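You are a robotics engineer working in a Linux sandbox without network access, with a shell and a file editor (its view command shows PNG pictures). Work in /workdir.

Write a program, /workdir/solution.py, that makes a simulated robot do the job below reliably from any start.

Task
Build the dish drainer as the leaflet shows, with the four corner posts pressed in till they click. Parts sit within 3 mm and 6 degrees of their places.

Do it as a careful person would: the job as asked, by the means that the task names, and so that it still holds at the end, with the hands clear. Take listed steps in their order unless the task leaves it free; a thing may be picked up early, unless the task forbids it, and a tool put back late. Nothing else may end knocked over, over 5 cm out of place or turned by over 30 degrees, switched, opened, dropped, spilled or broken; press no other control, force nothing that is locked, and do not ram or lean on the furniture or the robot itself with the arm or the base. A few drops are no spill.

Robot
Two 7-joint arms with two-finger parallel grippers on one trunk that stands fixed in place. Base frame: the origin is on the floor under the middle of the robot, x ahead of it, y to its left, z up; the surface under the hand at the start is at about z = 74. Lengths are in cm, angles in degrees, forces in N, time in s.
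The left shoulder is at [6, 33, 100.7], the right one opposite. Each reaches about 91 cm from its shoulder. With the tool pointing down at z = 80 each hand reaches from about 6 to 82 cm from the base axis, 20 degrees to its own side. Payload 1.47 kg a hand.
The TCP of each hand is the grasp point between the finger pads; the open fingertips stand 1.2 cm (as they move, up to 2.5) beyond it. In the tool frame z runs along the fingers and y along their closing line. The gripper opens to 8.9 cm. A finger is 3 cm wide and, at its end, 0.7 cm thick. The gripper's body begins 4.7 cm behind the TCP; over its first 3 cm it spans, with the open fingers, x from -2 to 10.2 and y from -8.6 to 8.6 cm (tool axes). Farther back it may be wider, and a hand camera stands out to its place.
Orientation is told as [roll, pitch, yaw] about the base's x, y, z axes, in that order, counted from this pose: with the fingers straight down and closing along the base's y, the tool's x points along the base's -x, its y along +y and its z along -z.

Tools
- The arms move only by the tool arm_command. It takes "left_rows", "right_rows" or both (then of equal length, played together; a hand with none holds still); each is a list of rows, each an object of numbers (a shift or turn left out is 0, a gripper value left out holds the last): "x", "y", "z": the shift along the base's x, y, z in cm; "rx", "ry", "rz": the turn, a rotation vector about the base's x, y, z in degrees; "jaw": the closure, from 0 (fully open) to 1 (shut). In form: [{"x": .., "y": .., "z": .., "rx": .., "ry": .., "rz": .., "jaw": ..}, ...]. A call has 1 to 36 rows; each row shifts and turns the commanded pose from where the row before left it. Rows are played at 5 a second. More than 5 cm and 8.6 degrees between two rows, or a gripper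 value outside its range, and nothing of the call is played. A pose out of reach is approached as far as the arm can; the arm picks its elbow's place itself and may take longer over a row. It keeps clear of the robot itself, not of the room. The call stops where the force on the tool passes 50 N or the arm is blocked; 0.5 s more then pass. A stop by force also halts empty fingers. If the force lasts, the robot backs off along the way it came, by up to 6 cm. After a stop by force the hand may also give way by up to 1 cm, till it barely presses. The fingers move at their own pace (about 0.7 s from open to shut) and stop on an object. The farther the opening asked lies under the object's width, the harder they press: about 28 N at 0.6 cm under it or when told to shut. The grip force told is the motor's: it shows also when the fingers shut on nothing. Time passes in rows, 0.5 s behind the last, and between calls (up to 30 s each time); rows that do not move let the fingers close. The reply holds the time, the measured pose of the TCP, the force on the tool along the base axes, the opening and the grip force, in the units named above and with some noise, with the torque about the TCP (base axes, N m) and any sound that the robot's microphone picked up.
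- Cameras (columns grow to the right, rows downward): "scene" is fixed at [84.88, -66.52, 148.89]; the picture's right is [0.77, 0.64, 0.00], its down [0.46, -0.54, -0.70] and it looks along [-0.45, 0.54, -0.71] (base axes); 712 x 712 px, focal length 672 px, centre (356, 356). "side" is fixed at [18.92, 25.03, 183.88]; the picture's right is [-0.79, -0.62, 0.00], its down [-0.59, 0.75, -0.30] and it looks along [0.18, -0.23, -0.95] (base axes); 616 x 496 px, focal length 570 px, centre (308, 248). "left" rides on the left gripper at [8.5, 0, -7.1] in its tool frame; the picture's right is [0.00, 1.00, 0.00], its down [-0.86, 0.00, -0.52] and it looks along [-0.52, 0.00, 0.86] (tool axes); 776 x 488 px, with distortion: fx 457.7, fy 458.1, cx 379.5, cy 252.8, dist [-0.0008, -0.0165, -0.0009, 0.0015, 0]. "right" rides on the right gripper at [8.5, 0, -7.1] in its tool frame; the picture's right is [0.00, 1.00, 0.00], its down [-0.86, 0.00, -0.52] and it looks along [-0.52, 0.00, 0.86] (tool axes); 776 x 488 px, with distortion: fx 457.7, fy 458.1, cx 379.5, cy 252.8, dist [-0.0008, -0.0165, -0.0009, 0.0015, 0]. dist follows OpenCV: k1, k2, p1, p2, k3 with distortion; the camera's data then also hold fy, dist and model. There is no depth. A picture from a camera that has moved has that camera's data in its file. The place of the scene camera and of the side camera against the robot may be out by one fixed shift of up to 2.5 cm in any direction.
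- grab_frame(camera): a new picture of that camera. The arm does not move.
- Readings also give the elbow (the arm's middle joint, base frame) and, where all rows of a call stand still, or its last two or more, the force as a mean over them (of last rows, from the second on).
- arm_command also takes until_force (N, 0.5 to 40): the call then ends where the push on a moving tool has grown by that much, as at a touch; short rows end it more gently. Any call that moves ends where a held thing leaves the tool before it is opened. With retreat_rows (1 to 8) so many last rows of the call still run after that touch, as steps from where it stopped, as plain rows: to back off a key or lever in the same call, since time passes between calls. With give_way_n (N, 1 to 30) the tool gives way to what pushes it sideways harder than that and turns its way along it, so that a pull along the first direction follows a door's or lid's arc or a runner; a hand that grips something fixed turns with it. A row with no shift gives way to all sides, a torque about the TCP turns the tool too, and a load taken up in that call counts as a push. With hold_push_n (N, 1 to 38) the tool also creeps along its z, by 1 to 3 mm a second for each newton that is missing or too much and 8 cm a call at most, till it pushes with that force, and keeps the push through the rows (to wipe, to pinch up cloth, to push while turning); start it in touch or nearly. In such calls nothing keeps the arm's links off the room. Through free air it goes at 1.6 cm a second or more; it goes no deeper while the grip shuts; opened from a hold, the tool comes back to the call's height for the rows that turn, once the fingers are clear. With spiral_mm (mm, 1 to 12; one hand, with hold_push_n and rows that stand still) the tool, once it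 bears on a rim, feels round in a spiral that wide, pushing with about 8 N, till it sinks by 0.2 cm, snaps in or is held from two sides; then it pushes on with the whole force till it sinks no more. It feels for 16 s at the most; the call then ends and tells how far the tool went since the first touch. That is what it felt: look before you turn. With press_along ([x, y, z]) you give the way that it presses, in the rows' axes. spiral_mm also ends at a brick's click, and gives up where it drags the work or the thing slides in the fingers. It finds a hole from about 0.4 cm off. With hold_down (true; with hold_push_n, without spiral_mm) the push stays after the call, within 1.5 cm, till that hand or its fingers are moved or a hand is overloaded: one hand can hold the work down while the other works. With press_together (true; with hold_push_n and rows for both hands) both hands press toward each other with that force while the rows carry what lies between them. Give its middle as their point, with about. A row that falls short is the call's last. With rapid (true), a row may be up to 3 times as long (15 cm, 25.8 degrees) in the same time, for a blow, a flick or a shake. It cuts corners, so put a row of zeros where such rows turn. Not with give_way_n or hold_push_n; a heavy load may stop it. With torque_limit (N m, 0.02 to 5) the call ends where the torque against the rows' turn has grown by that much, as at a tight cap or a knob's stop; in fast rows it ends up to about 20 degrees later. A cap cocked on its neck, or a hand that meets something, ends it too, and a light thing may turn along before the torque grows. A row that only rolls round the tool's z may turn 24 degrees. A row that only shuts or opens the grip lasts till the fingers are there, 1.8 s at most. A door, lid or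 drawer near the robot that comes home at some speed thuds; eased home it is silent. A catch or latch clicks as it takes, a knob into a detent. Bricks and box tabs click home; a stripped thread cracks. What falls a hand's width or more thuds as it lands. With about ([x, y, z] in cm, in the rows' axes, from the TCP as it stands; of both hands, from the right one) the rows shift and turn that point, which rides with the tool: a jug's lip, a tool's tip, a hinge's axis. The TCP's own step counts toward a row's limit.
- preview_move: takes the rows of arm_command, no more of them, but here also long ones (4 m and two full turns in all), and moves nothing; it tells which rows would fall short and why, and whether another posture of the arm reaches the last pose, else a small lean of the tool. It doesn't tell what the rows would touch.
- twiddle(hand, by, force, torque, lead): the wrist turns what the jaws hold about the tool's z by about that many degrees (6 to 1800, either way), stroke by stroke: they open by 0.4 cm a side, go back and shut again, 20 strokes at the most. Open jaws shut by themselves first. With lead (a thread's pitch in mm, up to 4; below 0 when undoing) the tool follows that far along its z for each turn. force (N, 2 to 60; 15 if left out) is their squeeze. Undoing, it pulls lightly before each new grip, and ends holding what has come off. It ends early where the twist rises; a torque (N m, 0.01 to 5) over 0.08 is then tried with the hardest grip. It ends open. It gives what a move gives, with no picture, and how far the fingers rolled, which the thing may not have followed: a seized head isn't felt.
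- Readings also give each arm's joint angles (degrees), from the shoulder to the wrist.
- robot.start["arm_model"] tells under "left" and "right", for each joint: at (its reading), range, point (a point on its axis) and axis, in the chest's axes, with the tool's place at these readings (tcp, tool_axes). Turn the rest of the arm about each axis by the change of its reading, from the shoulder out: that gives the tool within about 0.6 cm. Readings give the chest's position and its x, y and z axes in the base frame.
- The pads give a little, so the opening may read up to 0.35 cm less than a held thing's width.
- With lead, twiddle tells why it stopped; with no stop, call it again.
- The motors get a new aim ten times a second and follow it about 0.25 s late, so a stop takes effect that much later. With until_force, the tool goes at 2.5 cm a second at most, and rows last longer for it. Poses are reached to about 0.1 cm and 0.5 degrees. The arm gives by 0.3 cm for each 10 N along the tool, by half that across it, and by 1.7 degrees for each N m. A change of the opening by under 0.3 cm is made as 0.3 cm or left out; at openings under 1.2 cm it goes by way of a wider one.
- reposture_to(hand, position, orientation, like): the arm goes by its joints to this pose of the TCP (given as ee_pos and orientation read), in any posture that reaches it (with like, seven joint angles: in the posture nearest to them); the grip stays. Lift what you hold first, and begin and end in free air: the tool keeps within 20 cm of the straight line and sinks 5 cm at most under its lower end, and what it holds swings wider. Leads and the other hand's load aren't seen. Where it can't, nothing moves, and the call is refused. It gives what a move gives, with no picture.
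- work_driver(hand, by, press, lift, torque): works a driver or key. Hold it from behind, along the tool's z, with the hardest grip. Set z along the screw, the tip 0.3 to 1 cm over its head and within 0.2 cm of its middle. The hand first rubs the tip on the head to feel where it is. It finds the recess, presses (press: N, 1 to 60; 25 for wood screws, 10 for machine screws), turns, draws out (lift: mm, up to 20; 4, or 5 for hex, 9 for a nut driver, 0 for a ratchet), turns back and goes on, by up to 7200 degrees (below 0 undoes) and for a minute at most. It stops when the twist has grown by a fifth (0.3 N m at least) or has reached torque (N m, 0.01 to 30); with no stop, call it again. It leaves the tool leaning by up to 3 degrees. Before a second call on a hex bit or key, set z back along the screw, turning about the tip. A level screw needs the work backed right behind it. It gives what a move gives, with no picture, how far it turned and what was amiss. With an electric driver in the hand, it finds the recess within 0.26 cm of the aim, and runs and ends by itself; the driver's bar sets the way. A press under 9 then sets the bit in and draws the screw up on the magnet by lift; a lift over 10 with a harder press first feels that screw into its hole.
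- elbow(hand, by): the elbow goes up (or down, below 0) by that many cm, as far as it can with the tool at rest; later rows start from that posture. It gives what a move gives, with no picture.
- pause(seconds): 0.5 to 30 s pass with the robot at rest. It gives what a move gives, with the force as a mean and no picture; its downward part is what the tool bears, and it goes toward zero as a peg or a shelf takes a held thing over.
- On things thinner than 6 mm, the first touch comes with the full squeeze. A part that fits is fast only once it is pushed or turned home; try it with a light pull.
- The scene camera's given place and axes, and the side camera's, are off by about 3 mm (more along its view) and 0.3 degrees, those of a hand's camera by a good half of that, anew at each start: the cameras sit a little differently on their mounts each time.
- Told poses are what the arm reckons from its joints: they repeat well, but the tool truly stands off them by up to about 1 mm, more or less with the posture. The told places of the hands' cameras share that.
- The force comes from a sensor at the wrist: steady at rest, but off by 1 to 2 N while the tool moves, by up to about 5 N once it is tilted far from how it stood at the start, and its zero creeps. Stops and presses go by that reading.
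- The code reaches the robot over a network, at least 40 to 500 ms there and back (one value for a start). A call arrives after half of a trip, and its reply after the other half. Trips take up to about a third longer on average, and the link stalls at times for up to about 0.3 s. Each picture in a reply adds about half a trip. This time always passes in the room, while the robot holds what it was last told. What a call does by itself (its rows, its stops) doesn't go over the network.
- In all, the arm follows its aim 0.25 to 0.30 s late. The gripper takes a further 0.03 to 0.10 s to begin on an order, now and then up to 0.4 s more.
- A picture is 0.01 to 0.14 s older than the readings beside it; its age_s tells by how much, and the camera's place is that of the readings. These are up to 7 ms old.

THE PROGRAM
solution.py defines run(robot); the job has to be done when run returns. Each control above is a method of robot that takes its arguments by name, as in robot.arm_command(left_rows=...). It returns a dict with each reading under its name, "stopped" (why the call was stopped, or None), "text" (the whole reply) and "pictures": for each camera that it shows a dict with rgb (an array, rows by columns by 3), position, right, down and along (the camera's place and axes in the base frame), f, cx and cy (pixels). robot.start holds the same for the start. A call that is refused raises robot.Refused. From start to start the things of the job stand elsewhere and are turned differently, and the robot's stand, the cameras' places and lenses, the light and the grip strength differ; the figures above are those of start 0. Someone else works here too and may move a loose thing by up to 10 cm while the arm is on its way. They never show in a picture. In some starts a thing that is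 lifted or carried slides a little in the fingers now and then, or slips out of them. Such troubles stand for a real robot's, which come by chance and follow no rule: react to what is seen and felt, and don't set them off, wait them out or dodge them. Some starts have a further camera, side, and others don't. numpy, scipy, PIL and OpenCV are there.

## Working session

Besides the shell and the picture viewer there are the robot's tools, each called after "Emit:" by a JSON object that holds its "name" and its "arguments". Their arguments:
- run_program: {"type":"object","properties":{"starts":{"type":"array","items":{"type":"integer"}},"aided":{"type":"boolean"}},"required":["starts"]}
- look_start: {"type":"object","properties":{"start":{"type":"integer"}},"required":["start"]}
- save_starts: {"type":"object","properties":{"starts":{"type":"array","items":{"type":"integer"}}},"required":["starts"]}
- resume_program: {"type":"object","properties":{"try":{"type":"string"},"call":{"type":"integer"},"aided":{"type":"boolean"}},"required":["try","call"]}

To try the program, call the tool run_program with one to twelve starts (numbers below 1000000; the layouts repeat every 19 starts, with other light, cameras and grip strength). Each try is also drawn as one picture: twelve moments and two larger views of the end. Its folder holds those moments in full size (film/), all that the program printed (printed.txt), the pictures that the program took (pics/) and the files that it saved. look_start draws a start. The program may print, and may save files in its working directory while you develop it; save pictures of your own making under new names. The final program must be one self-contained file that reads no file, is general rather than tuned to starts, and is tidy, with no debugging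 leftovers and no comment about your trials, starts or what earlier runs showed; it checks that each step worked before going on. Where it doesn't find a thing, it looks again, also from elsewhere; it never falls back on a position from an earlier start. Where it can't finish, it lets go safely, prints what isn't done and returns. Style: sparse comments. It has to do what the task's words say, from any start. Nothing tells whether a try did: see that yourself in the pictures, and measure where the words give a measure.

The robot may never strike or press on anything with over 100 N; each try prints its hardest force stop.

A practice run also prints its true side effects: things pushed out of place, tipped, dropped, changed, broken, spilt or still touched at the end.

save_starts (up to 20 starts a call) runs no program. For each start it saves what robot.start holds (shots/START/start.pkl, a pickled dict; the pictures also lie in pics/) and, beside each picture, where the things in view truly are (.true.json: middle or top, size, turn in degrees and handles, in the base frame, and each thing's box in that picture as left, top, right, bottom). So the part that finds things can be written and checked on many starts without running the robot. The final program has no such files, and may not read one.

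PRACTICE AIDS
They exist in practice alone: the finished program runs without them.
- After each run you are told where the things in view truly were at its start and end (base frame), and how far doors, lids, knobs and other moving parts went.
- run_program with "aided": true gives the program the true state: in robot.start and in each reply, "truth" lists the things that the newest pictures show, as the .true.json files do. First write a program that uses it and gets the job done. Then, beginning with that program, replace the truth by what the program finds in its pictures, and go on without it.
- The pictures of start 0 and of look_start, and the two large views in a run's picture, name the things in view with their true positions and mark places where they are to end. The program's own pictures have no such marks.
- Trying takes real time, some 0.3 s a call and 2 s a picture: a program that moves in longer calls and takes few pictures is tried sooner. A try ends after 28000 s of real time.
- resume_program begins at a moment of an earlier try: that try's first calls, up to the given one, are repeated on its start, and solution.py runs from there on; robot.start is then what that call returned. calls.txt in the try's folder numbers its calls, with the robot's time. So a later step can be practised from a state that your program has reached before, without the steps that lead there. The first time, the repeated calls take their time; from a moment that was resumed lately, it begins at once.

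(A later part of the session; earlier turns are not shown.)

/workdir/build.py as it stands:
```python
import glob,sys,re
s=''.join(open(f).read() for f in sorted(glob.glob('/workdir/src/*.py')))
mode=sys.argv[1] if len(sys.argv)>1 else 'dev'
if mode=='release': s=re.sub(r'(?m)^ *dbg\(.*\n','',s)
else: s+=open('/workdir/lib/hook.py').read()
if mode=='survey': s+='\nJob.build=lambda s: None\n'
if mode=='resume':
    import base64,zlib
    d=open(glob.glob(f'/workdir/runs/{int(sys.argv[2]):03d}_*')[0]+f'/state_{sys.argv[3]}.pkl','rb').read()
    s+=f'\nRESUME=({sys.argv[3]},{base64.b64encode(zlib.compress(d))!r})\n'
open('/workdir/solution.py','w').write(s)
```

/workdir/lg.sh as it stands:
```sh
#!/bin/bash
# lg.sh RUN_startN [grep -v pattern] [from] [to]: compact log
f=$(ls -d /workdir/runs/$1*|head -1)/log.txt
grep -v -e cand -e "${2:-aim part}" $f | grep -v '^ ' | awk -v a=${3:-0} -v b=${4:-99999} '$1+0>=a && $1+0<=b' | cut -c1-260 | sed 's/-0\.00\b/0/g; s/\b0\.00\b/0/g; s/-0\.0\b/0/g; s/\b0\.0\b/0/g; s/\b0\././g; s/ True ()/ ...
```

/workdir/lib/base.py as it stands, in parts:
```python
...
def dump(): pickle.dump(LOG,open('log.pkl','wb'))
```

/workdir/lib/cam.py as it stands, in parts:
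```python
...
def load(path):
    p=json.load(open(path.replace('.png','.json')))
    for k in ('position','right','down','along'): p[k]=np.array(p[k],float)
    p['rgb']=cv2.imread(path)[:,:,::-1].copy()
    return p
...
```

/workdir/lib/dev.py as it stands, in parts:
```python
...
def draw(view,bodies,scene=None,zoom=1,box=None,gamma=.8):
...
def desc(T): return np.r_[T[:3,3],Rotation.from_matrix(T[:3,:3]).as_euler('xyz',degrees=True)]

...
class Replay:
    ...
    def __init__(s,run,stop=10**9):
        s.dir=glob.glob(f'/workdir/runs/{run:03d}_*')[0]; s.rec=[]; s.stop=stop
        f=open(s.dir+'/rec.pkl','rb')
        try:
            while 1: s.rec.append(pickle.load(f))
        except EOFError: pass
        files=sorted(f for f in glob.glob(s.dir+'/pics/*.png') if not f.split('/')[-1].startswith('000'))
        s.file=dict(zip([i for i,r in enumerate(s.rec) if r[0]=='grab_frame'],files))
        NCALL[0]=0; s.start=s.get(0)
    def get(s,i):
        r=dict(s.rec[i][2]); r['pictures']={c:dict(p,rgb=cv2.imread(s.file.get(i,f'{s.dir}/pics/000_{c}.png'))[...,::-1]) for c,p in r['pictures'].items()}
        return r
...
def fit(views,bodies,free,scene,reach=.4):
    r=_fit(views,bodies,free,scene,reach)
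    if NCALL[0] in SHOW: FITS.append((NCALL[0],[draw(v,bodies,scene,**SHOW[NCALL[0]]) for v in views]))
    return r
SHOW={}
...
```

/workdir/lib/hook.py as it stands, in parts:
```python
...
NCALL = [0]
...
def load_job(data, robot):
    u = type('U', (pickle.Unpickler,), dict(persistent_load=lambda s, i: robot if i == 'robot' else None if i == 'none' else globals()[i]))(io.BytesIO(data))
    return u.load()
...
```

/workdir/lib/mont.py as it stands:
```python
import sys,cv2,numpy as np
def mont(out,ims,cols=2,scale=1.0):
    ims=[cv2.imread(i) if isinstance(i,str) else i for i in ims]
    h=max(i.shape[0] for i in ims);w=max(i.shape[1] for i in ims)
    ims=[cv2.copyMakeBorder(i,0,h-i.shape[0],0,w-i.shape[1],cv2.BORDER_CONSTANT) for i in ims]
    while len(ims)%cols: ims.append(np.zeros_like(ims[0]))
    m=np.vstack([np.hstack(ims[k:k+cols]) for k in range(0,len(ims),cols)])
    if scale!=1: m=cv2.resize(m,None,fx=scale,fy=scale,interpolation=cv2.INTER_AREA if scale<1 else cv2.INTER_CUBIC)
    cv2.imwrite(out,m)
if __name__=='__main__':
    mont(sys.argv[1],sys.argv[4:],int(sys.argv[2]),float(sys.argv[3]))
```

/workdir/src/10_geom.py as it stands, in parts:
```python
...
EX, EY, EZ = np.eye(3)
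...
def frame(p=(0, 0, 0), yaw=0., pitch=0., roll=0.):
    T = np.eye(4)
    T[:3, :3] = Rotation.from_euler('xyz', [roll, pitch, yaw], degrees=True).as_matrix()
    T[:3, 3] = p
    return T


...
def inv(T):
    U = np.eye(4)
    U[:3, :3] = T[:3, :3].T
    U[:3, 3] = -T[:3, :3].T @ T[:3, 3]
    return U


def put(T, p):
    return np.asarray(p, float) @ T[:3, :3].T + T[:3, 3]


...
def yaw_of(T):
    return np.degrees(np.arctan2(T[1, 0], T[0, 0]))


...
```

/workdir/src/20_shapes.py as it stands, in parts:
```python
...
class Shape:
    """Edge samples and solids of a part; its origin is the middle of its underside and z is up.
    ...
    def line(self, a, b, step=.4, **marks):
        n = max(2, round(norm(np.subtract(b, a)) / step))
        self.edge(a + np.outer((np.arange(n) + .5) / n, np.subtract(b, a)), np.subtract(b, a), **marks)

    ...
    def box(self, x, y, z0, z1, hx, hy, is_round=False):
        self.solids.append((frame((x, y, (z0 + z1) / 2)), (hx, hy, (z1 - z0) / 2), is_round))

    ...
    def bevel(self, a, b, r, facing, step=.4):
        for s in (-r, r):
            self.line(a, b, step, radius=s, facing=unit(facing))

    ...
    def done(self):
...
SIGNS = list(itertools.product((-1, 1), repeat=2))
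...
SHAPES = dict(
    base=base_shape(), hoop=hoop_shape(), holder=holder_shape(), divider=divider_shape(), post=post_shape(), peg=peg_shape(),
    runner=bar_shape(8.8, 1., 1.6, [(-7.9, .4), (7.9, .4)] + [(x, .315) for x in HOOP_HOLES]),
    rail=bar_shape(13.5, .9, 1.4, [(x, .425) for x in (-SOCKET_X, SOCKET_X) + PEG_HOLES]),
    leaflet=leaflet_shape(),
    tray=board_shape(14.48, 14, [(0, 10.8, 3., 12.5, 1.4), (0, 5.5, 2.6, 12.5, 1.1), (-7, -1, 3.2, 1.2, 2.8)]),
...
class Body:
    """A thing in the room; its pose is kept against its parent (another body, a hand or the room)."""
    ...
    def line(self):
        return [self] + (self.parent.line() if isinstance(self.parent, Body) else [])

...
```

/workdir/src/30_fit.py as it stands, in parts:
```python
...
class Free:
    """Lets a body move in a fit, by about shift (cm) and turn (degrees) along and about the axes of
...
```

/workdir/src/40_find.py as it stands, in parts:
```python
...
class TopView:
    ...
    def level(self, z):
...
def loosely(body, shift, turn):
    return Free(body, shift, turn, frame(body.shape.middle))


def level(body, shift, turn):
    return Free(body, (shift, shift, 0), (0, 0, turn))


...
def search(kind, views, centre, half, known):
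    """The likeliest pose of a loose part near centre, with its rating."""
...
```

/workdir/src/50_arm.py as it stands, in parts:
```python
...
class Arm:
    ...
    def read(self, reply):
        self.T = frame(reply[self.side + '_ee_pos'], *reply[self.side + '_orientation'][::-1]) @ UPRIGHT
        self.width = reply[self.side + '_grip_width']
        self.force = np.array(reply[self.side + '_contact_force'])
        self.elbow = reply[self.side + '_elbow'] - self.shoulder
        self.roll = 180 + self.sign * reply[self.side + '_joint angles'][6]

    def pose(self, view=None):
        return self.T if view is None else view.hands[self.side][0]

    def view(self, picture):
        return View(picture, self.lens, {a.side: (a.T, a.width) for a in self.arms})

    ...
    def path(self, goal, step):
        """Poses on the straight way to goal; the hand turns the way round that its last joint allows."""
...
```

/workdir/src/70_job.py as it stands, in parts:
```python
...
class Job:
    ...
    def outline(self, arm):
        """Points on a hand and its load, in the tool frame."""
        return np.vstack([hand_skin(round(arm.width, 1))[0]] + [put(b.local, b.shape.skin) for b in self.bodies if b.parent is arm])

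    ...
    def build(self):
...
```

```bash
cd /workdir && ./lg.sh 010_start8 xx 159 180; sed -i "s|s.dir=glob.glob(f'/workdir/runs/{run:03d}_\*')\[0\]|s.dir=glob.glob(f'/workdir/runs/{run}*')[0]|" lib/dev.py; sed -i "s|{int(sys.argv\[2\]):03d}_\*|{sys.argv[2]}*|" build.py; cat >> lib/dev.py <<'E'
def resume(run,call,stop=10**9):
    """replays from a saved state"""
    r=Replay(run,stop); NCALL[0]=call
    j=r.job=load_job(open(f'{r.dir}/state_{call}.pkl','rb').read(),r)
    try: j.build()
    except End: pass
    return j
E
ls runs/010_start8/*.pkl | tr '\n' ' '
```

```text
 check (.65 84) <-.01 0 0|0 .3 -.1>;
161 == holder right .30 <0 .24 8.54|180.0 -12.0 -90.0> <9.40 0 .72|0 0 0> direct; pre holder (.60 154) moved <.11 -.11 -.03|-.7 -.9 -.2> local <74.90 -26.68 74.99|-.8 -.9 102.9>; grip 4.99 (.20 -.40 0) <-.01 0 0|0 0 -.2>; aim part (.58 130) base (.71 204) grip (.05 -.03 0 .39 0 -.15) base (-.04 -.06) wide .65 (.03 0 -.01 .77 -.68 -.21) w 4.99; aim part (.55 129) base (.80 141) grip (.05 -.03 0 .31 0 -.04) base (-.06 .01) wide .64 (.04 .01 -.04 .61 -.58 -.27) w 4.99; down 0 miss (0 .12) short 1.02 (.20 -.50 -.50); spiral .44 (.06 .03 -.58) (.20 -2.60 7.80) 0, 1.0]];
runs/010_start8/rec.pkl runs/010_start8/state_114.pkl runs/010_start8/state_130.pkl runs/010_start8/state_145.pkl runs/010_start8/state_161.pkl runs/010_start8/state_30.pkl runs/010_start8/state_48.pkl runs/010_start8/state_67.pkl runs/010_start8/state_83.pkl runs/010_start8/state_99.pkl 
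```

```bash
cd /workdir && cat > t3.py <<'E'
import sys; sys.path.insert(0,'lib')
from dev import *
import dev
dev.SHOW.update({c:dict(zoom=1) for c in range(160,200)})
j=resume('010_start8',161)
ims=[(c,x) for c,x in dev.FITS]
print([c for c,x in ims])
seen={}
for c,x in ims: seen.setdefault(c,x[-1])
k=list(seen); print(k)
mont('v/h1.png',[seen[c] for c in k[:4]],2,1)
E
cat lib/mont.py; time python t3.py 2>&1 | tail -2 | cut -c1-250
```

```text
import sys,cv2,numpy as np
def mont(out,ims,cols=2,scale=1.0):
    ims=[cv2.imread(i) if isinstance(i,str) else i for i in ims]
    h=max(i.shape[0] for i in ims);w=max(i.shape[1] for i in ims)
    ims=[cv2.copyMakeBorder(i,0,h-i.shape[0],0,w-i.shape[1],cv2.BORDER_CONSTANT) for i in ims]
    while len(ims)%cols: ims.append(np.zeros_like(ims[0]))
    m=np.vstack([np.hstack(ims[k:k+cols]) for k in range(0,len(ims),cols)])
    if scale!=1: m=cv2.resize(m,None,fx=scale,fy=scale,interpolation=cv2.INTER_AREA if scale<1 else cv2.INTER_CUBIC)
    cv2.imwrite(out,m)
if __name__=='__main__':
    mont(sys.argv[1],sys.argv[4:],int(sys.argv[2]),float(sys.argv[3]))
  File "src", line 1225, in recover
dev.Lost: still holding
real	0m2.866s
user	0m2.725s
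sys	0m0.344s
```

View /workdir/v/h1.png

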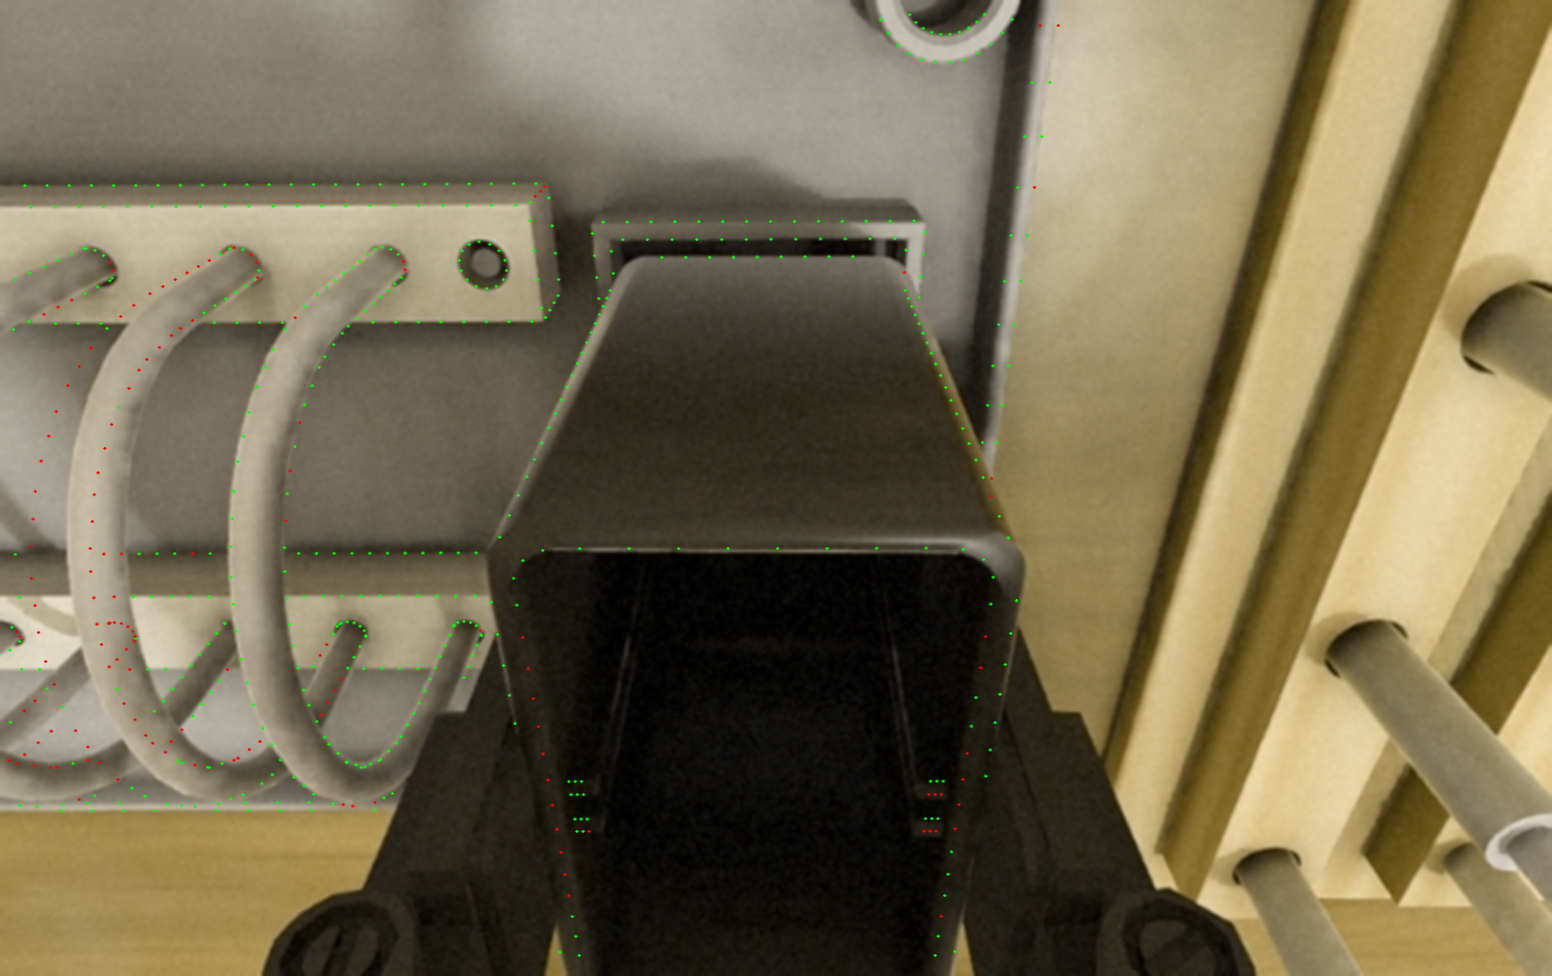

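```bash
cd /workdir && sed -i 's/    except End: pass/    except (End,Lost): pass/' lib/dev.py; time python t3.py 2>&1 | tail -2 | cut -c1-250
```

```text
[167, 167, 173, 173, 175, 175, 181, 181, 183, 183, 188, 188, 192, 192]
[167, 173, 175, 181, 183, 188, 192]
real	0m3.169s
user	0m3.209s
sys	0m0.210s
```

View /workdir/v/h1.png

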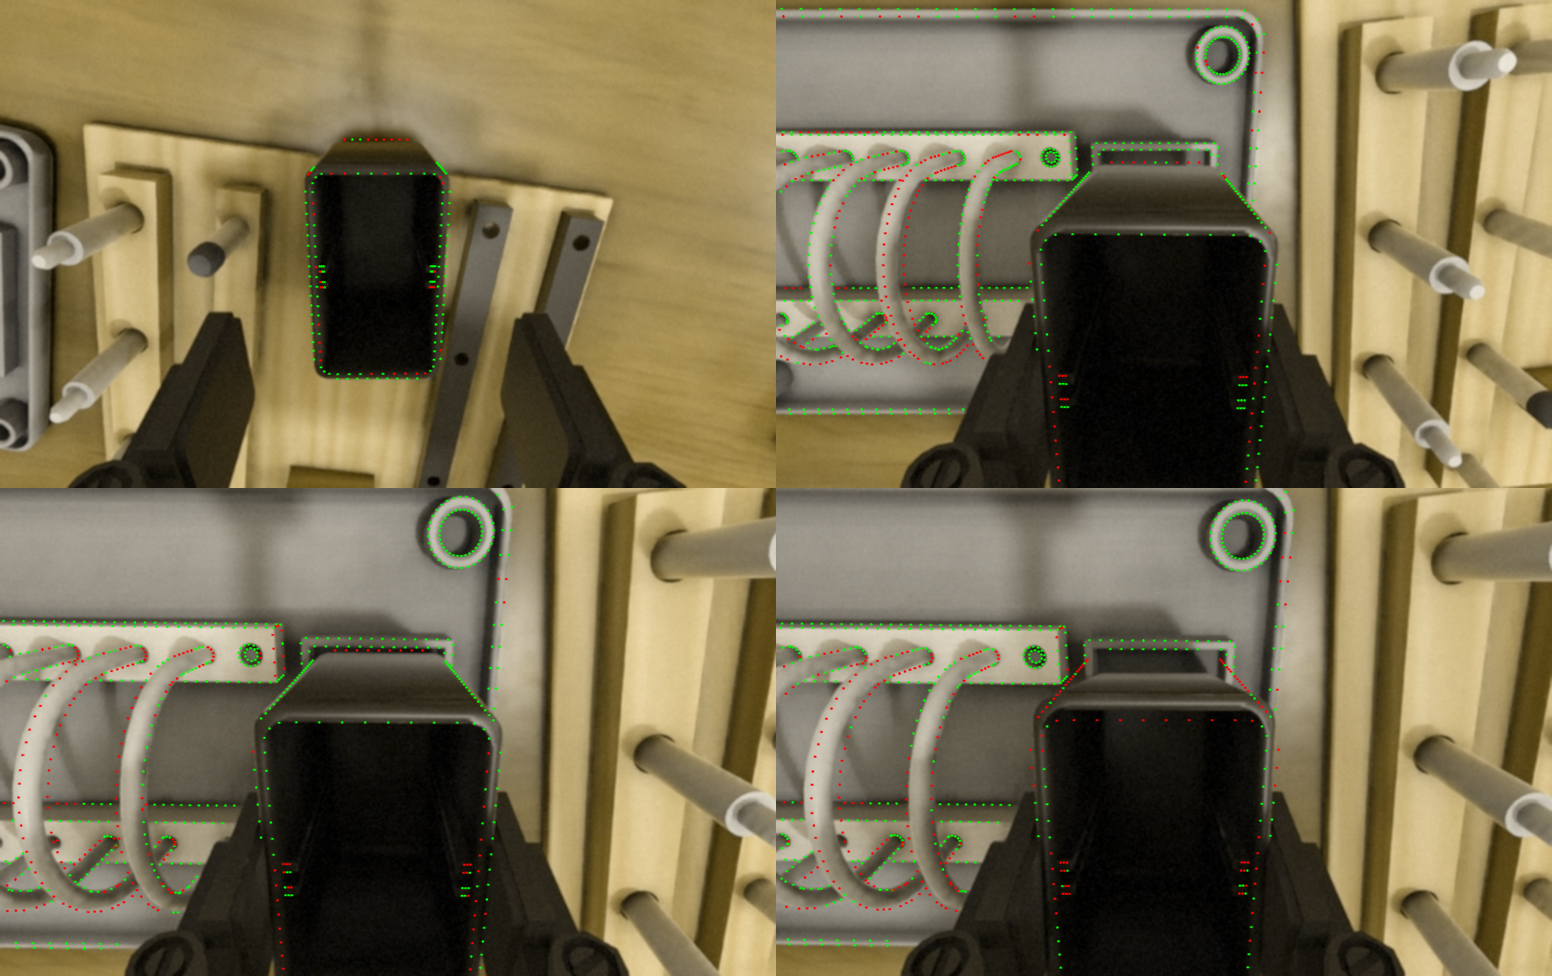

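```bash
cd /workdir && python - <<'E'
import re,glob
for f in sorted(glob.glob('runs/010*/log.txt')):
    kind=None
    for l in open(f):
        if ' == ' in l: kind=l.split()[2]
        m=re.search(r'aim part \((\S+) (\d+)\).*wide (\S+) \((.*?)\)',l)
        if m and (float(m[3])-float(m[1])>.12 or float(m[1])<.5) and not('start8' in f and kind=='holder'): print(f[5:15],l.split()[0],kind,m[1],m[3],m[4])
        m=re.search(r'down (\d).*short (\S+)',l)
        if m and abs(float(m[2]))>.22: print(f[5:15],l.split()[0],kind,'short',m[2])
E
python - <<'E'
import sys; sys.path.insert(0,'/workdir/lib')
from dev import *
r=Replay('010_start5')
for i in range(40,45): print(i,r.rec[i][0],str(r.rec[i][1])[:150],r.rec[i][2].get('time'),r.rec[i][2].get('left_grip_width'),r.rec[i][2].get('left_grip_force'),r.rec[i][2].get('stopped'),r.rec[i][2].get('heard'))
r=Replay('010_start7')
for i in range(143,150): print(i,r.rec[i][0],str(r.rec[i][1])[:50],r.rec[i][2].get('time'),r.rec[i][2].get('left_grip_width'),r.rec[i][2].get('left_ee_pos'),r.rec[i][2].get('stopped'),r.rec[i][2].get('heard'))
import glob
print([ (g[-2:],Replay(g.split('/')[-1]).rec[150][2].get('left_grip_force'), max(x[2].get('left_grip_force',0) for x in Replay(g.split('/')[-1]).rec)) for g in sorted(glob.glob('/workdir/runs/010*')) if not g.endswith('5')])
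a=sorted(glob.glob('/workdir/runs/010_start5/pics/*left.png'))[-5:]
b=sorted(glob.glob('/workdir/runs/010_start7/pics/*left.png'))[-6:]
mont('/workdir/v/a.png',[a[1],a[3],b[1],b[4]],2,.8)
E
```

```text
010_start1 175 holder 0.45 0.54 0.03 0.03 -0.03 0.24 -0.40 -0.01
010_start1 178 holder short 1.06
010_start1 246 post short 1.52
010_start2 175 holder short 1.10
010_start2 192 divider short 7.82
010_start2 197 divider short 7.82
010_start2 201 divider short 7.82
010_start2 227 post short 1.48
010_start2 295 rail short 1.20
010_start2 312 rail short 1.25
010_start4 172 holder 0.50 0.63 -0.01 -0.05 0.12 0.46 0.17 -0.25
010_start4 174 holder 0.50 0.63 -0.01 -0.05 0.11 0.56 0.17 -0.17
010_start4 176 holder short 1.04
010_start4 356 peg 0.67 0.80 -0.09 -0.01 0.12 -0.36 1.06 0.00
010_start8 177 holder short 1.02
010_start8 185 holder short 0.52
010_start8 189 holder short 0.46
010_start8 194 holder short 1.54
40 arm_command {'left_rows': [{'x': 0.03670944784252583, 'y': -0.017075282198383945, 'z': -2.2239945140754713, 'rx': -0.013868980369376041, 'ry': 0.9668266862795696, 106.1 3.7 0.2 None None
41 arm_command {'left_rows': [{'x': 0.0, 'y': 0.0, 'z': -0.8333333333333334, 'rx': 0.0, 'ry': 0.0, 'rz': 0.0}, {'x': 0.0, 'y': 0.0, 'z': -0.8333333333333334, 'rx': 0 107.7 3.7 0.1 None None
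42 arm_command {'left_rows': [{'jaw': 1.0}]} 108.7 2.01 25.2 None None
43 arm_command {'left_rows': [{'x': 0.0, 'y': 0.0, 'z': 1.0, 'rx': 0.0, 'ry': 0.0, 'rz': 0.0}, {'x': 0.0, 'y': 0.0, 'z': 1.0, 'rx': 0.0, 'ry': 0.0, 'rz': 0.0}, {'x': 110.1 0.0 20.2 stopped in row 3 (left hand): the held thing left the tool; the commanded pose is now the measured one None
44 arm_command {'left_rows': [{'x': 0.03333333333333333, 'y': 0.0, 'z': 1.3333333333333333, 'rx': 0.0, 'ry': 0.0, 'rz': 0.0}, {'x': 0.03333333333333333, 'y': 0.0, 'z 111.3 0.0 20.2 None None
143 arm_command {'left_rows': [{'x': -0.1, 'y': 0.0, 'z': -0.9, 'r 256.0 2.28 [63.22, 48.39, 88.75] None None
144 arm_command {'left_rows': [{'x': 0.0, 'y': 0.0, 'z': -1.0, 'rx 258.3 2.28 [63.23, 48.41, 84.65] None None
145 arm_command {'left_rows': [{'jaw': 1.0}]} 259.5 0.59 [63.23, 48.41, 84.67] None None
146 arm_command {'left_rows': [{'x': 0.0, 'y': 0.0, 'z': 1.0, 'rx' 260.8 0.59 [63.26, 48.43, 87.73] None None
147 arm_command {'left_rows': [{'x': 0.0, 'y': 0.0, 'z': 2.8368275 263.8 0.0 [58.49, 16.29, 93.41] stopped in row 12 (left hand): the held thing left the tool; the commanded pose is now the measured one None
148 arm_command {'left_rows': [{'x': 0.0, 'y': 0.0, 'z': 2.0, 'rx' 264.9 0.0 [58.47, 16.27, 97.38] None None
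149 arm_command {'left_rows': [{'jaw': 0.0}]} 266.3 8.88 [58.48, 16.26, 97.4] None None
[('t1', 0.0, 28.7), ('t2', 27.2, 28.1), ('t4', 26.8, 28.3), ('t7', 0.2, 28.3), ('t8', 0.1, 28.3)]
```

View /workdir/v/a.png

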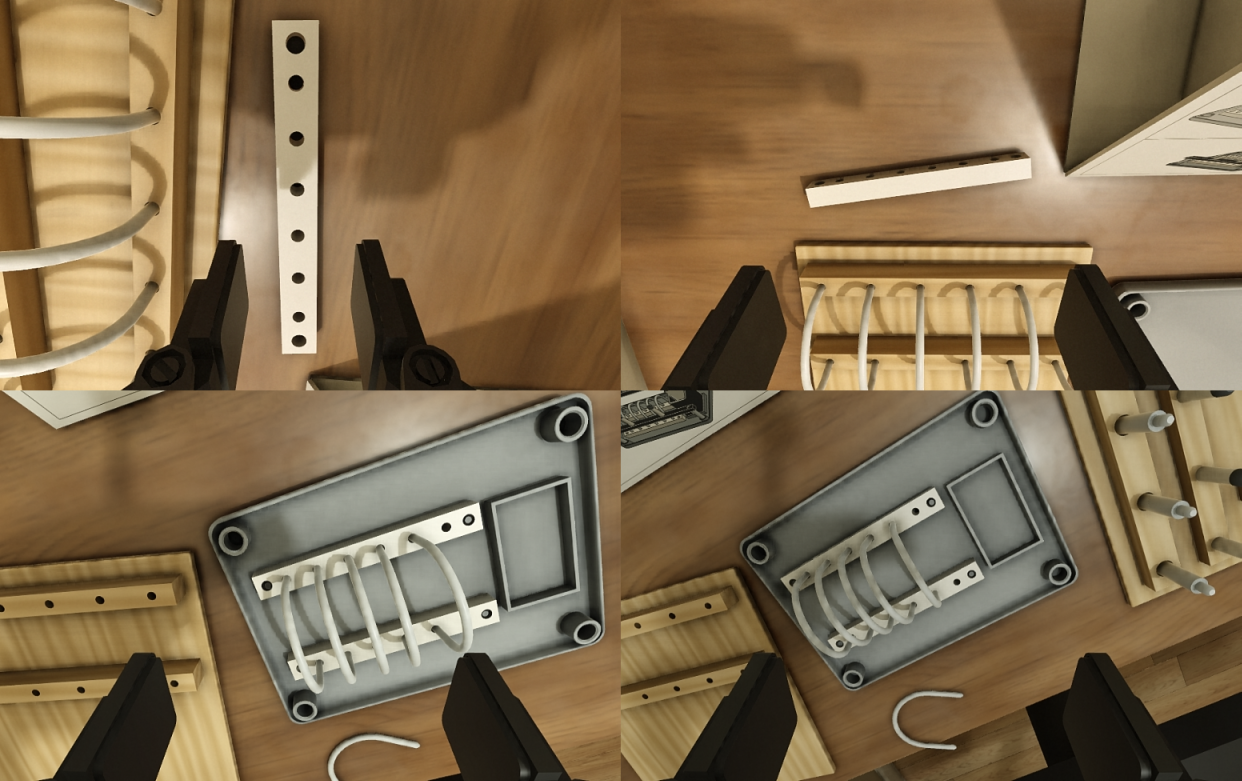

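```bash
cd /workdir && cat > t4.py <<'E'
import sys; sys.path.insert(0,'lib')
from dev import *
import dev,io,contextlib
run=sys.argv[1]
r=Replay(run)
states=sorted(int(f.split('_')[-1][:-4]) for f in glob.glob(r.dir+'/state_*.pkl'))
def lean(view,hoop,bodies):
    best=[]
    nominal=hoop.local; piv=frame(.8*EZ)
    for a in np.arange(-7,7.1,.5):
        hoop.local=nominal@piv@frame(pitch=a)@inv(piv)
        s,n=fit([view],[hoop],[],bodies)[hoop]; best.append((s,a,n))
    hoop.local=nominal
    return max(best)
for c in states:
    j=load_job(open(f'{r.dir}/state_{c}.pkl','rb').read(),r)
    hoops=sorted([p for s,p in j.placed.items() if p.kind=='hoop'],key=lambda p:p.local[0,3])
    if not hoops or r.rec[c][0]!='grab_frame': continue
    side=r.rec[c][1]['camera']; arm=[a for a in j.arms if a.side==side][0]
    v=arm.view(r.get(c)['pictures'][side])
    last=list(j.placed)[-1]
    out=['    .     ']*6
    for h in hoops:
        s,a,n=lean(v,h,j.bodies)
        out[int(round((h.local[0,3]+3.2)/2.5+2.5))]='%4.1f(%.2f)'%(a,s) if n>25 else '    -     '
    print(c,'%-7s'%last.kind,*out)
E
for s in 2 4; do python t4.py 010_start$s > /tmp/o$s & done; wait; cat /tmp/o2 /tmp/o4
```

```text
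81 hoop    -2.5(0.63)     .          .          .          .          .     
97 hoop    -3.0(0.69)  0.0(0.54)     .          .          .          .     
112 hoop    -3.0(0.62) -2.0(0.58) -3.0(0.61)     .          .          .     
128 hoop    -5.5(0.52) -3.0(0.50) -5.0(0.51)  5.0(0.54)     .          .     
144 hoop    -5.5(0.53) -5.5(0.56) -5.5(0.53)  3.0(0.61)  4.5(0.59)     .     
160 hoop    -5.0(0.48) -5.0(0.59) -5.0(0.54)  5.5(0.55)  0.0(0.74) -2.5(0.60)
179 holder      -          -      -7.0(0.58)  5.0(0.58)  0.0(0.63) -3.5(0.68)
209 divider     -          -          -          -          -      -4.0(0.72)
232 post    -5.5(0.62) -5.5(0.66) -5.5(0.61)     -          -          -     
248 post    -5.0(0.55) -5.5(0.52) -5.5(0.53)     -          -          -     
265 post        -          -          -          -          -          -     
282 post        -          -          -          -          -          -     
299 rail        -      -5.0(0.75) -5.0(0.63)  5.0(0.58)  0.0(0.66) -4.5(0.72)
316 rail        -      -5.0(0.73) -5.0(0.68)  5.0(0.64)  0.0(0.63) -4.5(0.67)
337 peg     -5.0(0.64) -5.0(0.64) -5.0(0.61)  5.0(0.58)  0.0(0.73) -4.5(0.72)
353 peg         -          -          -       5.0(0.61)  0.0(0.58) -5.0(0.63)
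369 peg     -5.0(0.76) -5.0(0.74) -5.0(0.68)  5.5(0.62)  0.0(0.74) -4.5(0.69)
83 hoop    -2.5(0.58)     .          .          .          .          .     
98 hoop    -2.5(0.64)  0.5(0.52)     .          .          .          .     
113 hoop    -5.5(0.66) -5.0(0.65)  0.0(0.54)     .          .          .     
128 hoop    -5.0(0.60) -5.0(0.58)  0.0(0.56)  0.5(0.55)     .          .     
144 hoop    -5.0(0.64) -5.0(0.59)  0.0(0.53)  0.5(0.61)  4.0(0.59)     .     
160 hoop    -5.0(0.65) -5.0(0.73)  0.0(0.56)  0.5(0.57)  0.0(0.61)  2.5(0.55)
180 holder      -          -      -2.0(0.64)  0.5(0.49)  0.0(0.53)  2.5(0.68)
196 divider     -          -          -          -          -       2.5(0.59)
213 post        -          -          -          -          -          -     
230 post    -5.0(0.63) -5.0(0.66) -0.5(0.62)     -          -          -     
248 post    -5.0(0.67) -5.0(0.59)  0.0(0.60)  0.5(0.66)     -          -     
265 post        -          -          -          -          -          -     
280 rail        -      -5.0(0.69) -0.5(0.54)  0.5(0.54)  0.0(0.58)  2.5(0.73)
296 rail    -5.0(0.70) -5.0(0.68) -0.5(0.63)  0.0(0.66)  0.0(0.58)  2.5(0.70)
311 peg         -          -          -       0.0(0.66)  0.0(0.57)  2.5(0.62)
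327 peg     -5.0(0.63) -5.0(0.60) -0.5(0.65)  0.5(0.62)  0.0(0.59)  2.5(0.72)
344 peg     -5.5(0.71) -5.0(0.68) -0.5(0.71)  0.0(0.65)  0.0(0.66)  2.5(0.68)
```

```bash
cd /workdir
cat > t5.py <<'E'
import sys; sys.path.insert(0,'lib')
from dev import *
import dev,io,contextlib,copy
data={'holder':[],'divider':[]}
orig=dev.fit
def spy(views,bodies,free,scene,reach=.4):
    r=orig(views,bodies,free,scene,reach)
    if len(bodies)==1 and bodies[0].kind in data and free:
        b=bodies[0]; data[b.kind].append((run,dev.NCALL[0],views,b.kind,b.local.copy(),b.parent.side if isinstance(b.parent,Arm) else None,b.pose(),r[b][0]))
    return r
dev.fit=spy
for run in ['010_start1','010_start2','010_start4','010_start8']:
    L=[l.split() for l in open(f'runs/{run}/log.txt')]
    for kind in data:
        c=[int(l[0]) for l in L if l[1:3]==['==',kind]]
        if c:
            with contextlib.redirect_stdout(io.StringIO()): resume(run,c[0],c[0]+15)
for k in data:
    for d in data[k]: print(k,d[0],d[1],len(d[2]),d[5],round(d[7],2))
pickle.dump(data,open('v/hd.pkl','wb'))
ims=[]
for d in data['holder']:
    if d[5] and len(ims)<2 and d[0][-1] in '24' and (not ims or last!=d[0]):
        last=d[0]; ims.append(draw(d[2][0],[],[Body('holder',d[6])],2,(220,100,560,488),.55))
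d=data['divider'][1]; b=Body('divider',d[6]); ims.append(draw(d[2][0],[b],[b],2,(220,100,560,488),.7))
mont('v/a.png',ims,3,.8)
E
python t5.py
```

```text
holder 010_start1 169 2 None 0.55
holder 010_start1 175 1 right 0.54
holder 010_start1 177 1 right 0.59
holder 010_start2 166 2 None 0.63
holder 010_start2 172 1 right 0.64
holder 010_start2 174 1 right 0.66
holder 010_start4 166 2 None 0.62
holder 010_start4 172 1 right 0.63
holder 010_start4 174 1 right 0.63
holder 010_start8 167 2 None 0.62
holder 010_start8 173 1 right 0.65
holder 010_start8 175 1 right 0.64
divider 010_start1 192 1 right 0.69
divider 010_start1 194 1 right 0.68
divider 010_start2 188 1 right 0.84
divider 010_start2 190 1 right 0.84
divider 010_start4 189 1 right 0.79
divider 010_start4 191 1 right 0.79
```

View /workdir/v/a.png

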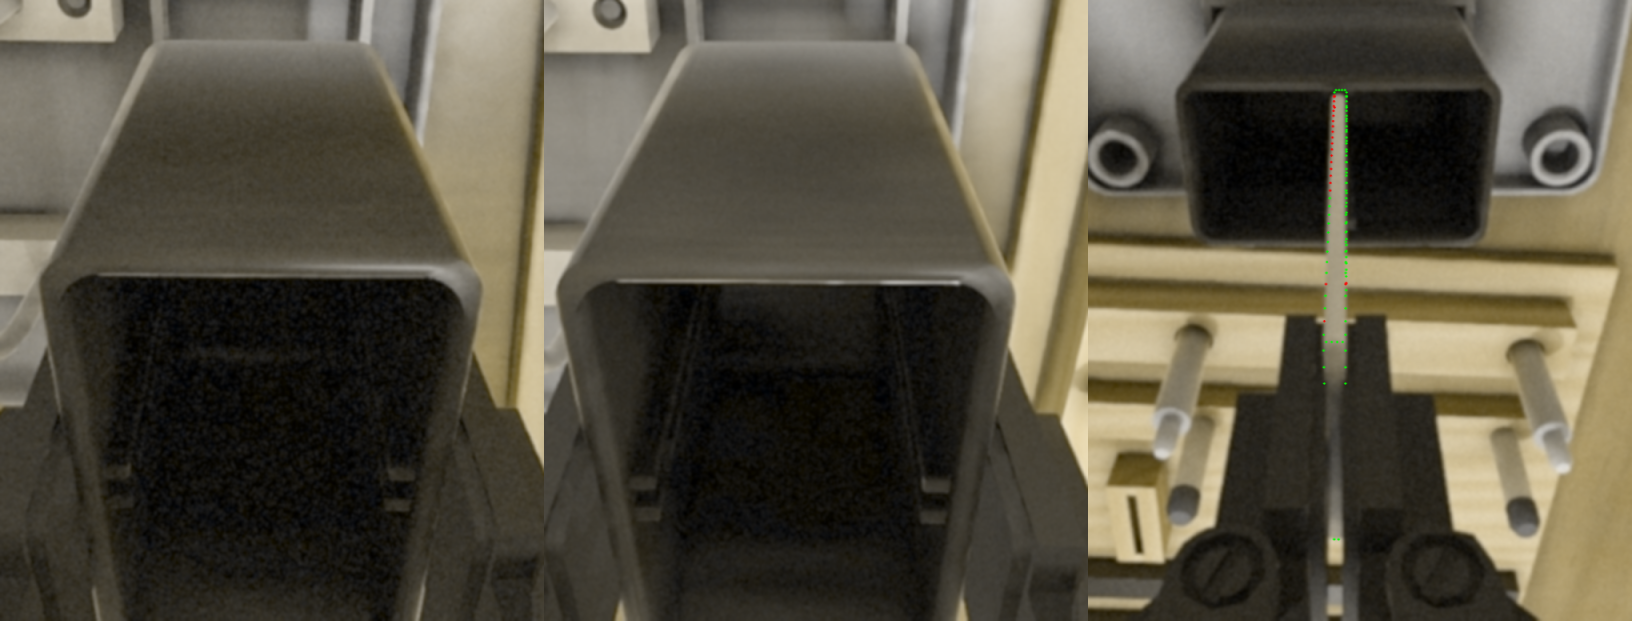

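```bash
cd /workdir && cat > t6.py <<'E'
import sys; sys.path.insert(0,'lib')
from dev import *
data=[d for d in pickle.load(open('v/hd.pkl','rb'))['holder'] if not d[5] or d[1] in (175,172,173) and not (d[0][-1]=='8' and d[1]==175)]
def make(p):
    s = Shape()
    R=p['R']; a, b = 2.5-R, 4.25-R
    s.box(0, 0, 0, 7.9, 2.47, b); s.box(0, 0, 0, 7.9, a, 4.22)
    s.outline(0, 0, p['zi'], 2.5-p['w'], 4.25-p['w'], p['ci'], 1)
    for i in (-1, 1):
        s.box(i * 2.37, 0, 7.9, 8.4, .08, b); s.box(0, i * 4.12, 7.9, 8.4, a, .08)
        for z, r, up in ((8.5-p['rt'], p['rt'], 1), (p['rb'], p['rb'], -1)):
            s.bevel((i * (2.5 - r), -b, z), (i * (2.5 - r), b, z), r, (i, 0, up))
            s.bevel((-a, i * (4.25 - r), z), (a, i * (4.25 - r), z), r, (0, i, up))
    for i, j in SIGNS:
        s.box(i * a, j * b, 0, 7.9, R-.02, R-.02, True)
        s.bevel((i * a, j * b, .3), (i * a, j * b, 8.2), R, (i, j, 0))
        for k in (-1, 1):
            s.line((i * 1.98, j * p['gy'] + k * p['gw'], p['gz']), (i * 2.2, j * p['gy'] + k * p['gw'], p['gz']), .08, bright=-k * EY)
    return s.done()
def score(p,show=False):
    SHAPES['holder']=make(p); out=[]
    for d in data:
        T=d[6].copy()
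        if d[5]: b=Body('holder',T); f=loosely(b,.1,.7)
        else:
            b=Body('holder',frame((*T[:2,3],round(T[2,3])),yaw_of(T))); f=level(b,.3,2)
        s=fit(d[2],[b],[f],[b],.2)[b]; out.append(s[0])
        if show: print(d[:2],s,desc(inv(T)@b.local))
    return np.mean(out)
p=dict(R=.7,zi=8.5,w=.26,ci=.44,rt=.1,rb=.2,gy=.32,gw=.11,gz=8.02)
best=score(p,True); print(best)
for it in range(2):
  for k,d in dict(R=.08,zi=.08,w=.04,ci=.08,rt=.06,rb=.07,gy=.025,gw=.02,gz=.06).items():
    for sg in (1,-1):
        ok=False
        while True:
            q=dict(p); q[k]+=sg*d/(1+it)
            if q[k]<=0.01: break
            s=score(q)
            if s>best+.001: best,p,ok=s,q,True
            else: break
        if ok: break
  print(best,{k:round(v,3) for k,v in p.items()},flush=True)
score(p,True)
E
time python t6.py
```

```text
('010_start1', 169) (np.float64(0.510795670358098), 369) [ 0.047  0.039  0.098  0.625 -0.611 -0.234]
('010_start1', 175) (np.float64(0.5396710298850661), 138) [-0.003  0.002 -0.012 -0.035 -0.007  0.094]
('010_start2', 166) (np.float64(0.612039039896506), 354) [-0.085 -0.048  0.085 -0.155  0.492 -0.368]
('010_start2', 172) (np.float64(0.6281948655446898), 135) [ 0.006 -0.002  0.01   0.034 -0.064 -0.077]
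('010_start4', 166) (np.float64(0.5875959589574711), 370) [-0.117 -0.078  0.081 -0.227  0.862  0.106]
('010_start4', 172) (np.float64(0.6365130636462049), 134) [ 0.001 -0.002  0.012  0.063  0.027 -0.022]
('010_start8', 167) (np.float64(0.5621955932762002), 327) [-0.115  0.099  0.012  0.815  0.914  0.168]
('010_start8', 173) (np.float64(0.6481928913388983), 137) [-0.008  0.001  0.007  0.011  0.072 -0.068]
0.5906497641128918
0.6326800022787038 {'R': 0.7, 'zi': 8.5, 'w': 0.3, 'ci': 0.28, 'rt': 0.16, 'rb': 0.27, 'gy': 0.32, 'gw': 0.13, 'gz': 8.08}
0.6460099582259273 {'R': 0.7, 'zi': 8.5, 'w': 0.32, 'ci': 0.24, 'rt': 0.13, 'rb': 0.305, 'gy': 0.32, 'gw': 0.13, 'gz': 8.08}
('010_start1', 169) (np.float64(0.6014360651941496), 377) [ 0.095  0.037  0.098  0.628 -0.609 -0.461]
('010_start1', 175) (np.float64(0.5952335732529471), 142) [-0.019 -0.009 -0.037  0.069  0.282  0.119]
('010_start2', 166) (np.float64(0.6552380944080648), 361) [-0.094 -0.068  0.085 -0.154  0.492 -0.218]
('010_start2', 172) (np.float64(0.6613690438940864), 141) [ 0.007 -0.012 -0.04   0.106 -0.235 -0.078]
('010_start4', 166) (np.float64(0.6468644322973577), 376) [-0.113 -0.066  0.081 -0.229  0.861 -0.062]
('010_start4', 172) (np.float64(0.6844981169497214), 136) [ 0.01  -0.007 -0.054  0.039  0.032 -0.286]
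('010_start8', 167) (np.float64(0.6282170085890679), 335) [-0.071  0.106  0.011  0.814  0.915  0.087]
('010_start8', 173) (np.float64(0.6952233312220231), 139) [-0.011  0.007 -0.062  0.205 -0.08   0.226]
real	0m12.913s
user	0m13.010s
sys	0m0.104s
```

```bash
cd /workdir && for s in 1 2 4; do awk '/== divider/{f=1} /== post/{f=0} f' runs/010_start$s/log.txt | grep -e down -e check -e pre | cut -c1-130; done; cat > t7.py <<'E'
import sys; sys.path.insert(0,'lib')
from dev import *
# height of the divider's top in the tray and in the holder, from all views that show it
for run in ['010_start1','010_start2','010_start4']:
    r=Replay(run)
    states=sorted(int(f.split('_')[-1][:-4]) for f in glob.glob(r.dir+'/state_*.pkl'))
    for name,cs in (('tray',states[:1]),('holder',states[10:])):
        views=[]
        for c in cs:
            j=load_job(open(f'{r.dir}/state_{c}.pkl','rb').read(),r)
            for i in ([c] if name=='holder' else [i for i in range(c) if r.rec[i][0]=='grab_frame'][3:6]):
                side=r.rec[i][1]['camera']; arm=[a for a in j.arms if a.side==side][0]
                if name=='tray':
                    for a in j.arms: a.read(r.rec[i-1][2])
                views.append(arm.view(r.get(i)['pictures'][side]))
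        d=[b for b in j.bodies if b.kind=='divider'][0]; L=d.local
        s=fit(views,[d],[Free(d,.2,2,frame(9*EZ))],j.bodies,.6)[d]
        print(run,name,len(views),s,put(d.local,9.7*EZ),desc(inv(L)@d.local)[3:])
E
python t7.py
```

```text
185 pre divider (0.71 115) moved <-0.02 -0.01 -0.00|-3.0 0.0 0.3> local <-6.99 -1.03 1.30|-3.0 0.0 90.3>
196  down 0 miss (-0.10 -0.07) short 0.22 (-0.20 0.40 0.80) True ()
199  check (0.58 63) <0.15 0.26 0.23|1.6 -0.4 0.7>
182 pre divider (0.74 115) moved <0.07 -0.09 -0.00|-2.8 -0.0 -0.1> local <-6.99 -0.98 1.30|-2.8 -0.0 89.9>
192  down 0 miss (0.09 -0.06) short 7.82 (0.10 -0.20 0.10) True ()
197  down 1 miss (0.13 0.05) short 7.82 (-0.10 -0.60 0.40) True ()
201  down 2 miss (0.02 0.05) short 7.82 (-0.20 -0.20 0.30) True ()
206  down 3 miss (-0.07 0.04) short 0.21 (-0.10 -0.30 0.30) True ()
209  check (0.70 59) <0.05 -0.12 0.26|-0.2 -0.1 0.2>
183 pre divider (0.73 115) moved <-0.06 0.01 0.00|-2.9 0.0 0.2> local <-7.00 -1.05 1.30|-2.9 0.0 90.2>
193  down 0 miss (0.12 -0.03) short 0.21 (-0.20 -0.30 0.50) True ()
196  check (0.75 60) <0.01 0.13 0.23|0.2 -0.3 0.5>
010_start1 tray 3 (np.float64(0.641862437829686), 352) [-7.461 -1.022 11.017] [-2.868  0.162  0.036]
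010_start1 holder 10 (np.float64(0.6314431438883107), 283) [ 0.039 -0.061 10.178] [-0.18  -0.203  0.029]
010_start2 tray 3 (np.float64(0.7927952038162885), 358) [-7.452 -1.023 11.04 ] [-2.482  0.44   0.128]
010_start2 holder 10 (np.float64(0.5533981175641207), 235) [ 0.006 -0.095 10.147] [-0.37  -0.689 -2.238]
010_start4 tray 3 (np.float64(0.7235693195252051), 354) [-7.44  -1.031 11.071] [-2.775 -0.138 -0.072]
010_start4 holder 10 (np.float64(0.6442182834962329), 219) [-0.115 -0.037 10.137] [ 0.89  -0.517 -0.489]
```

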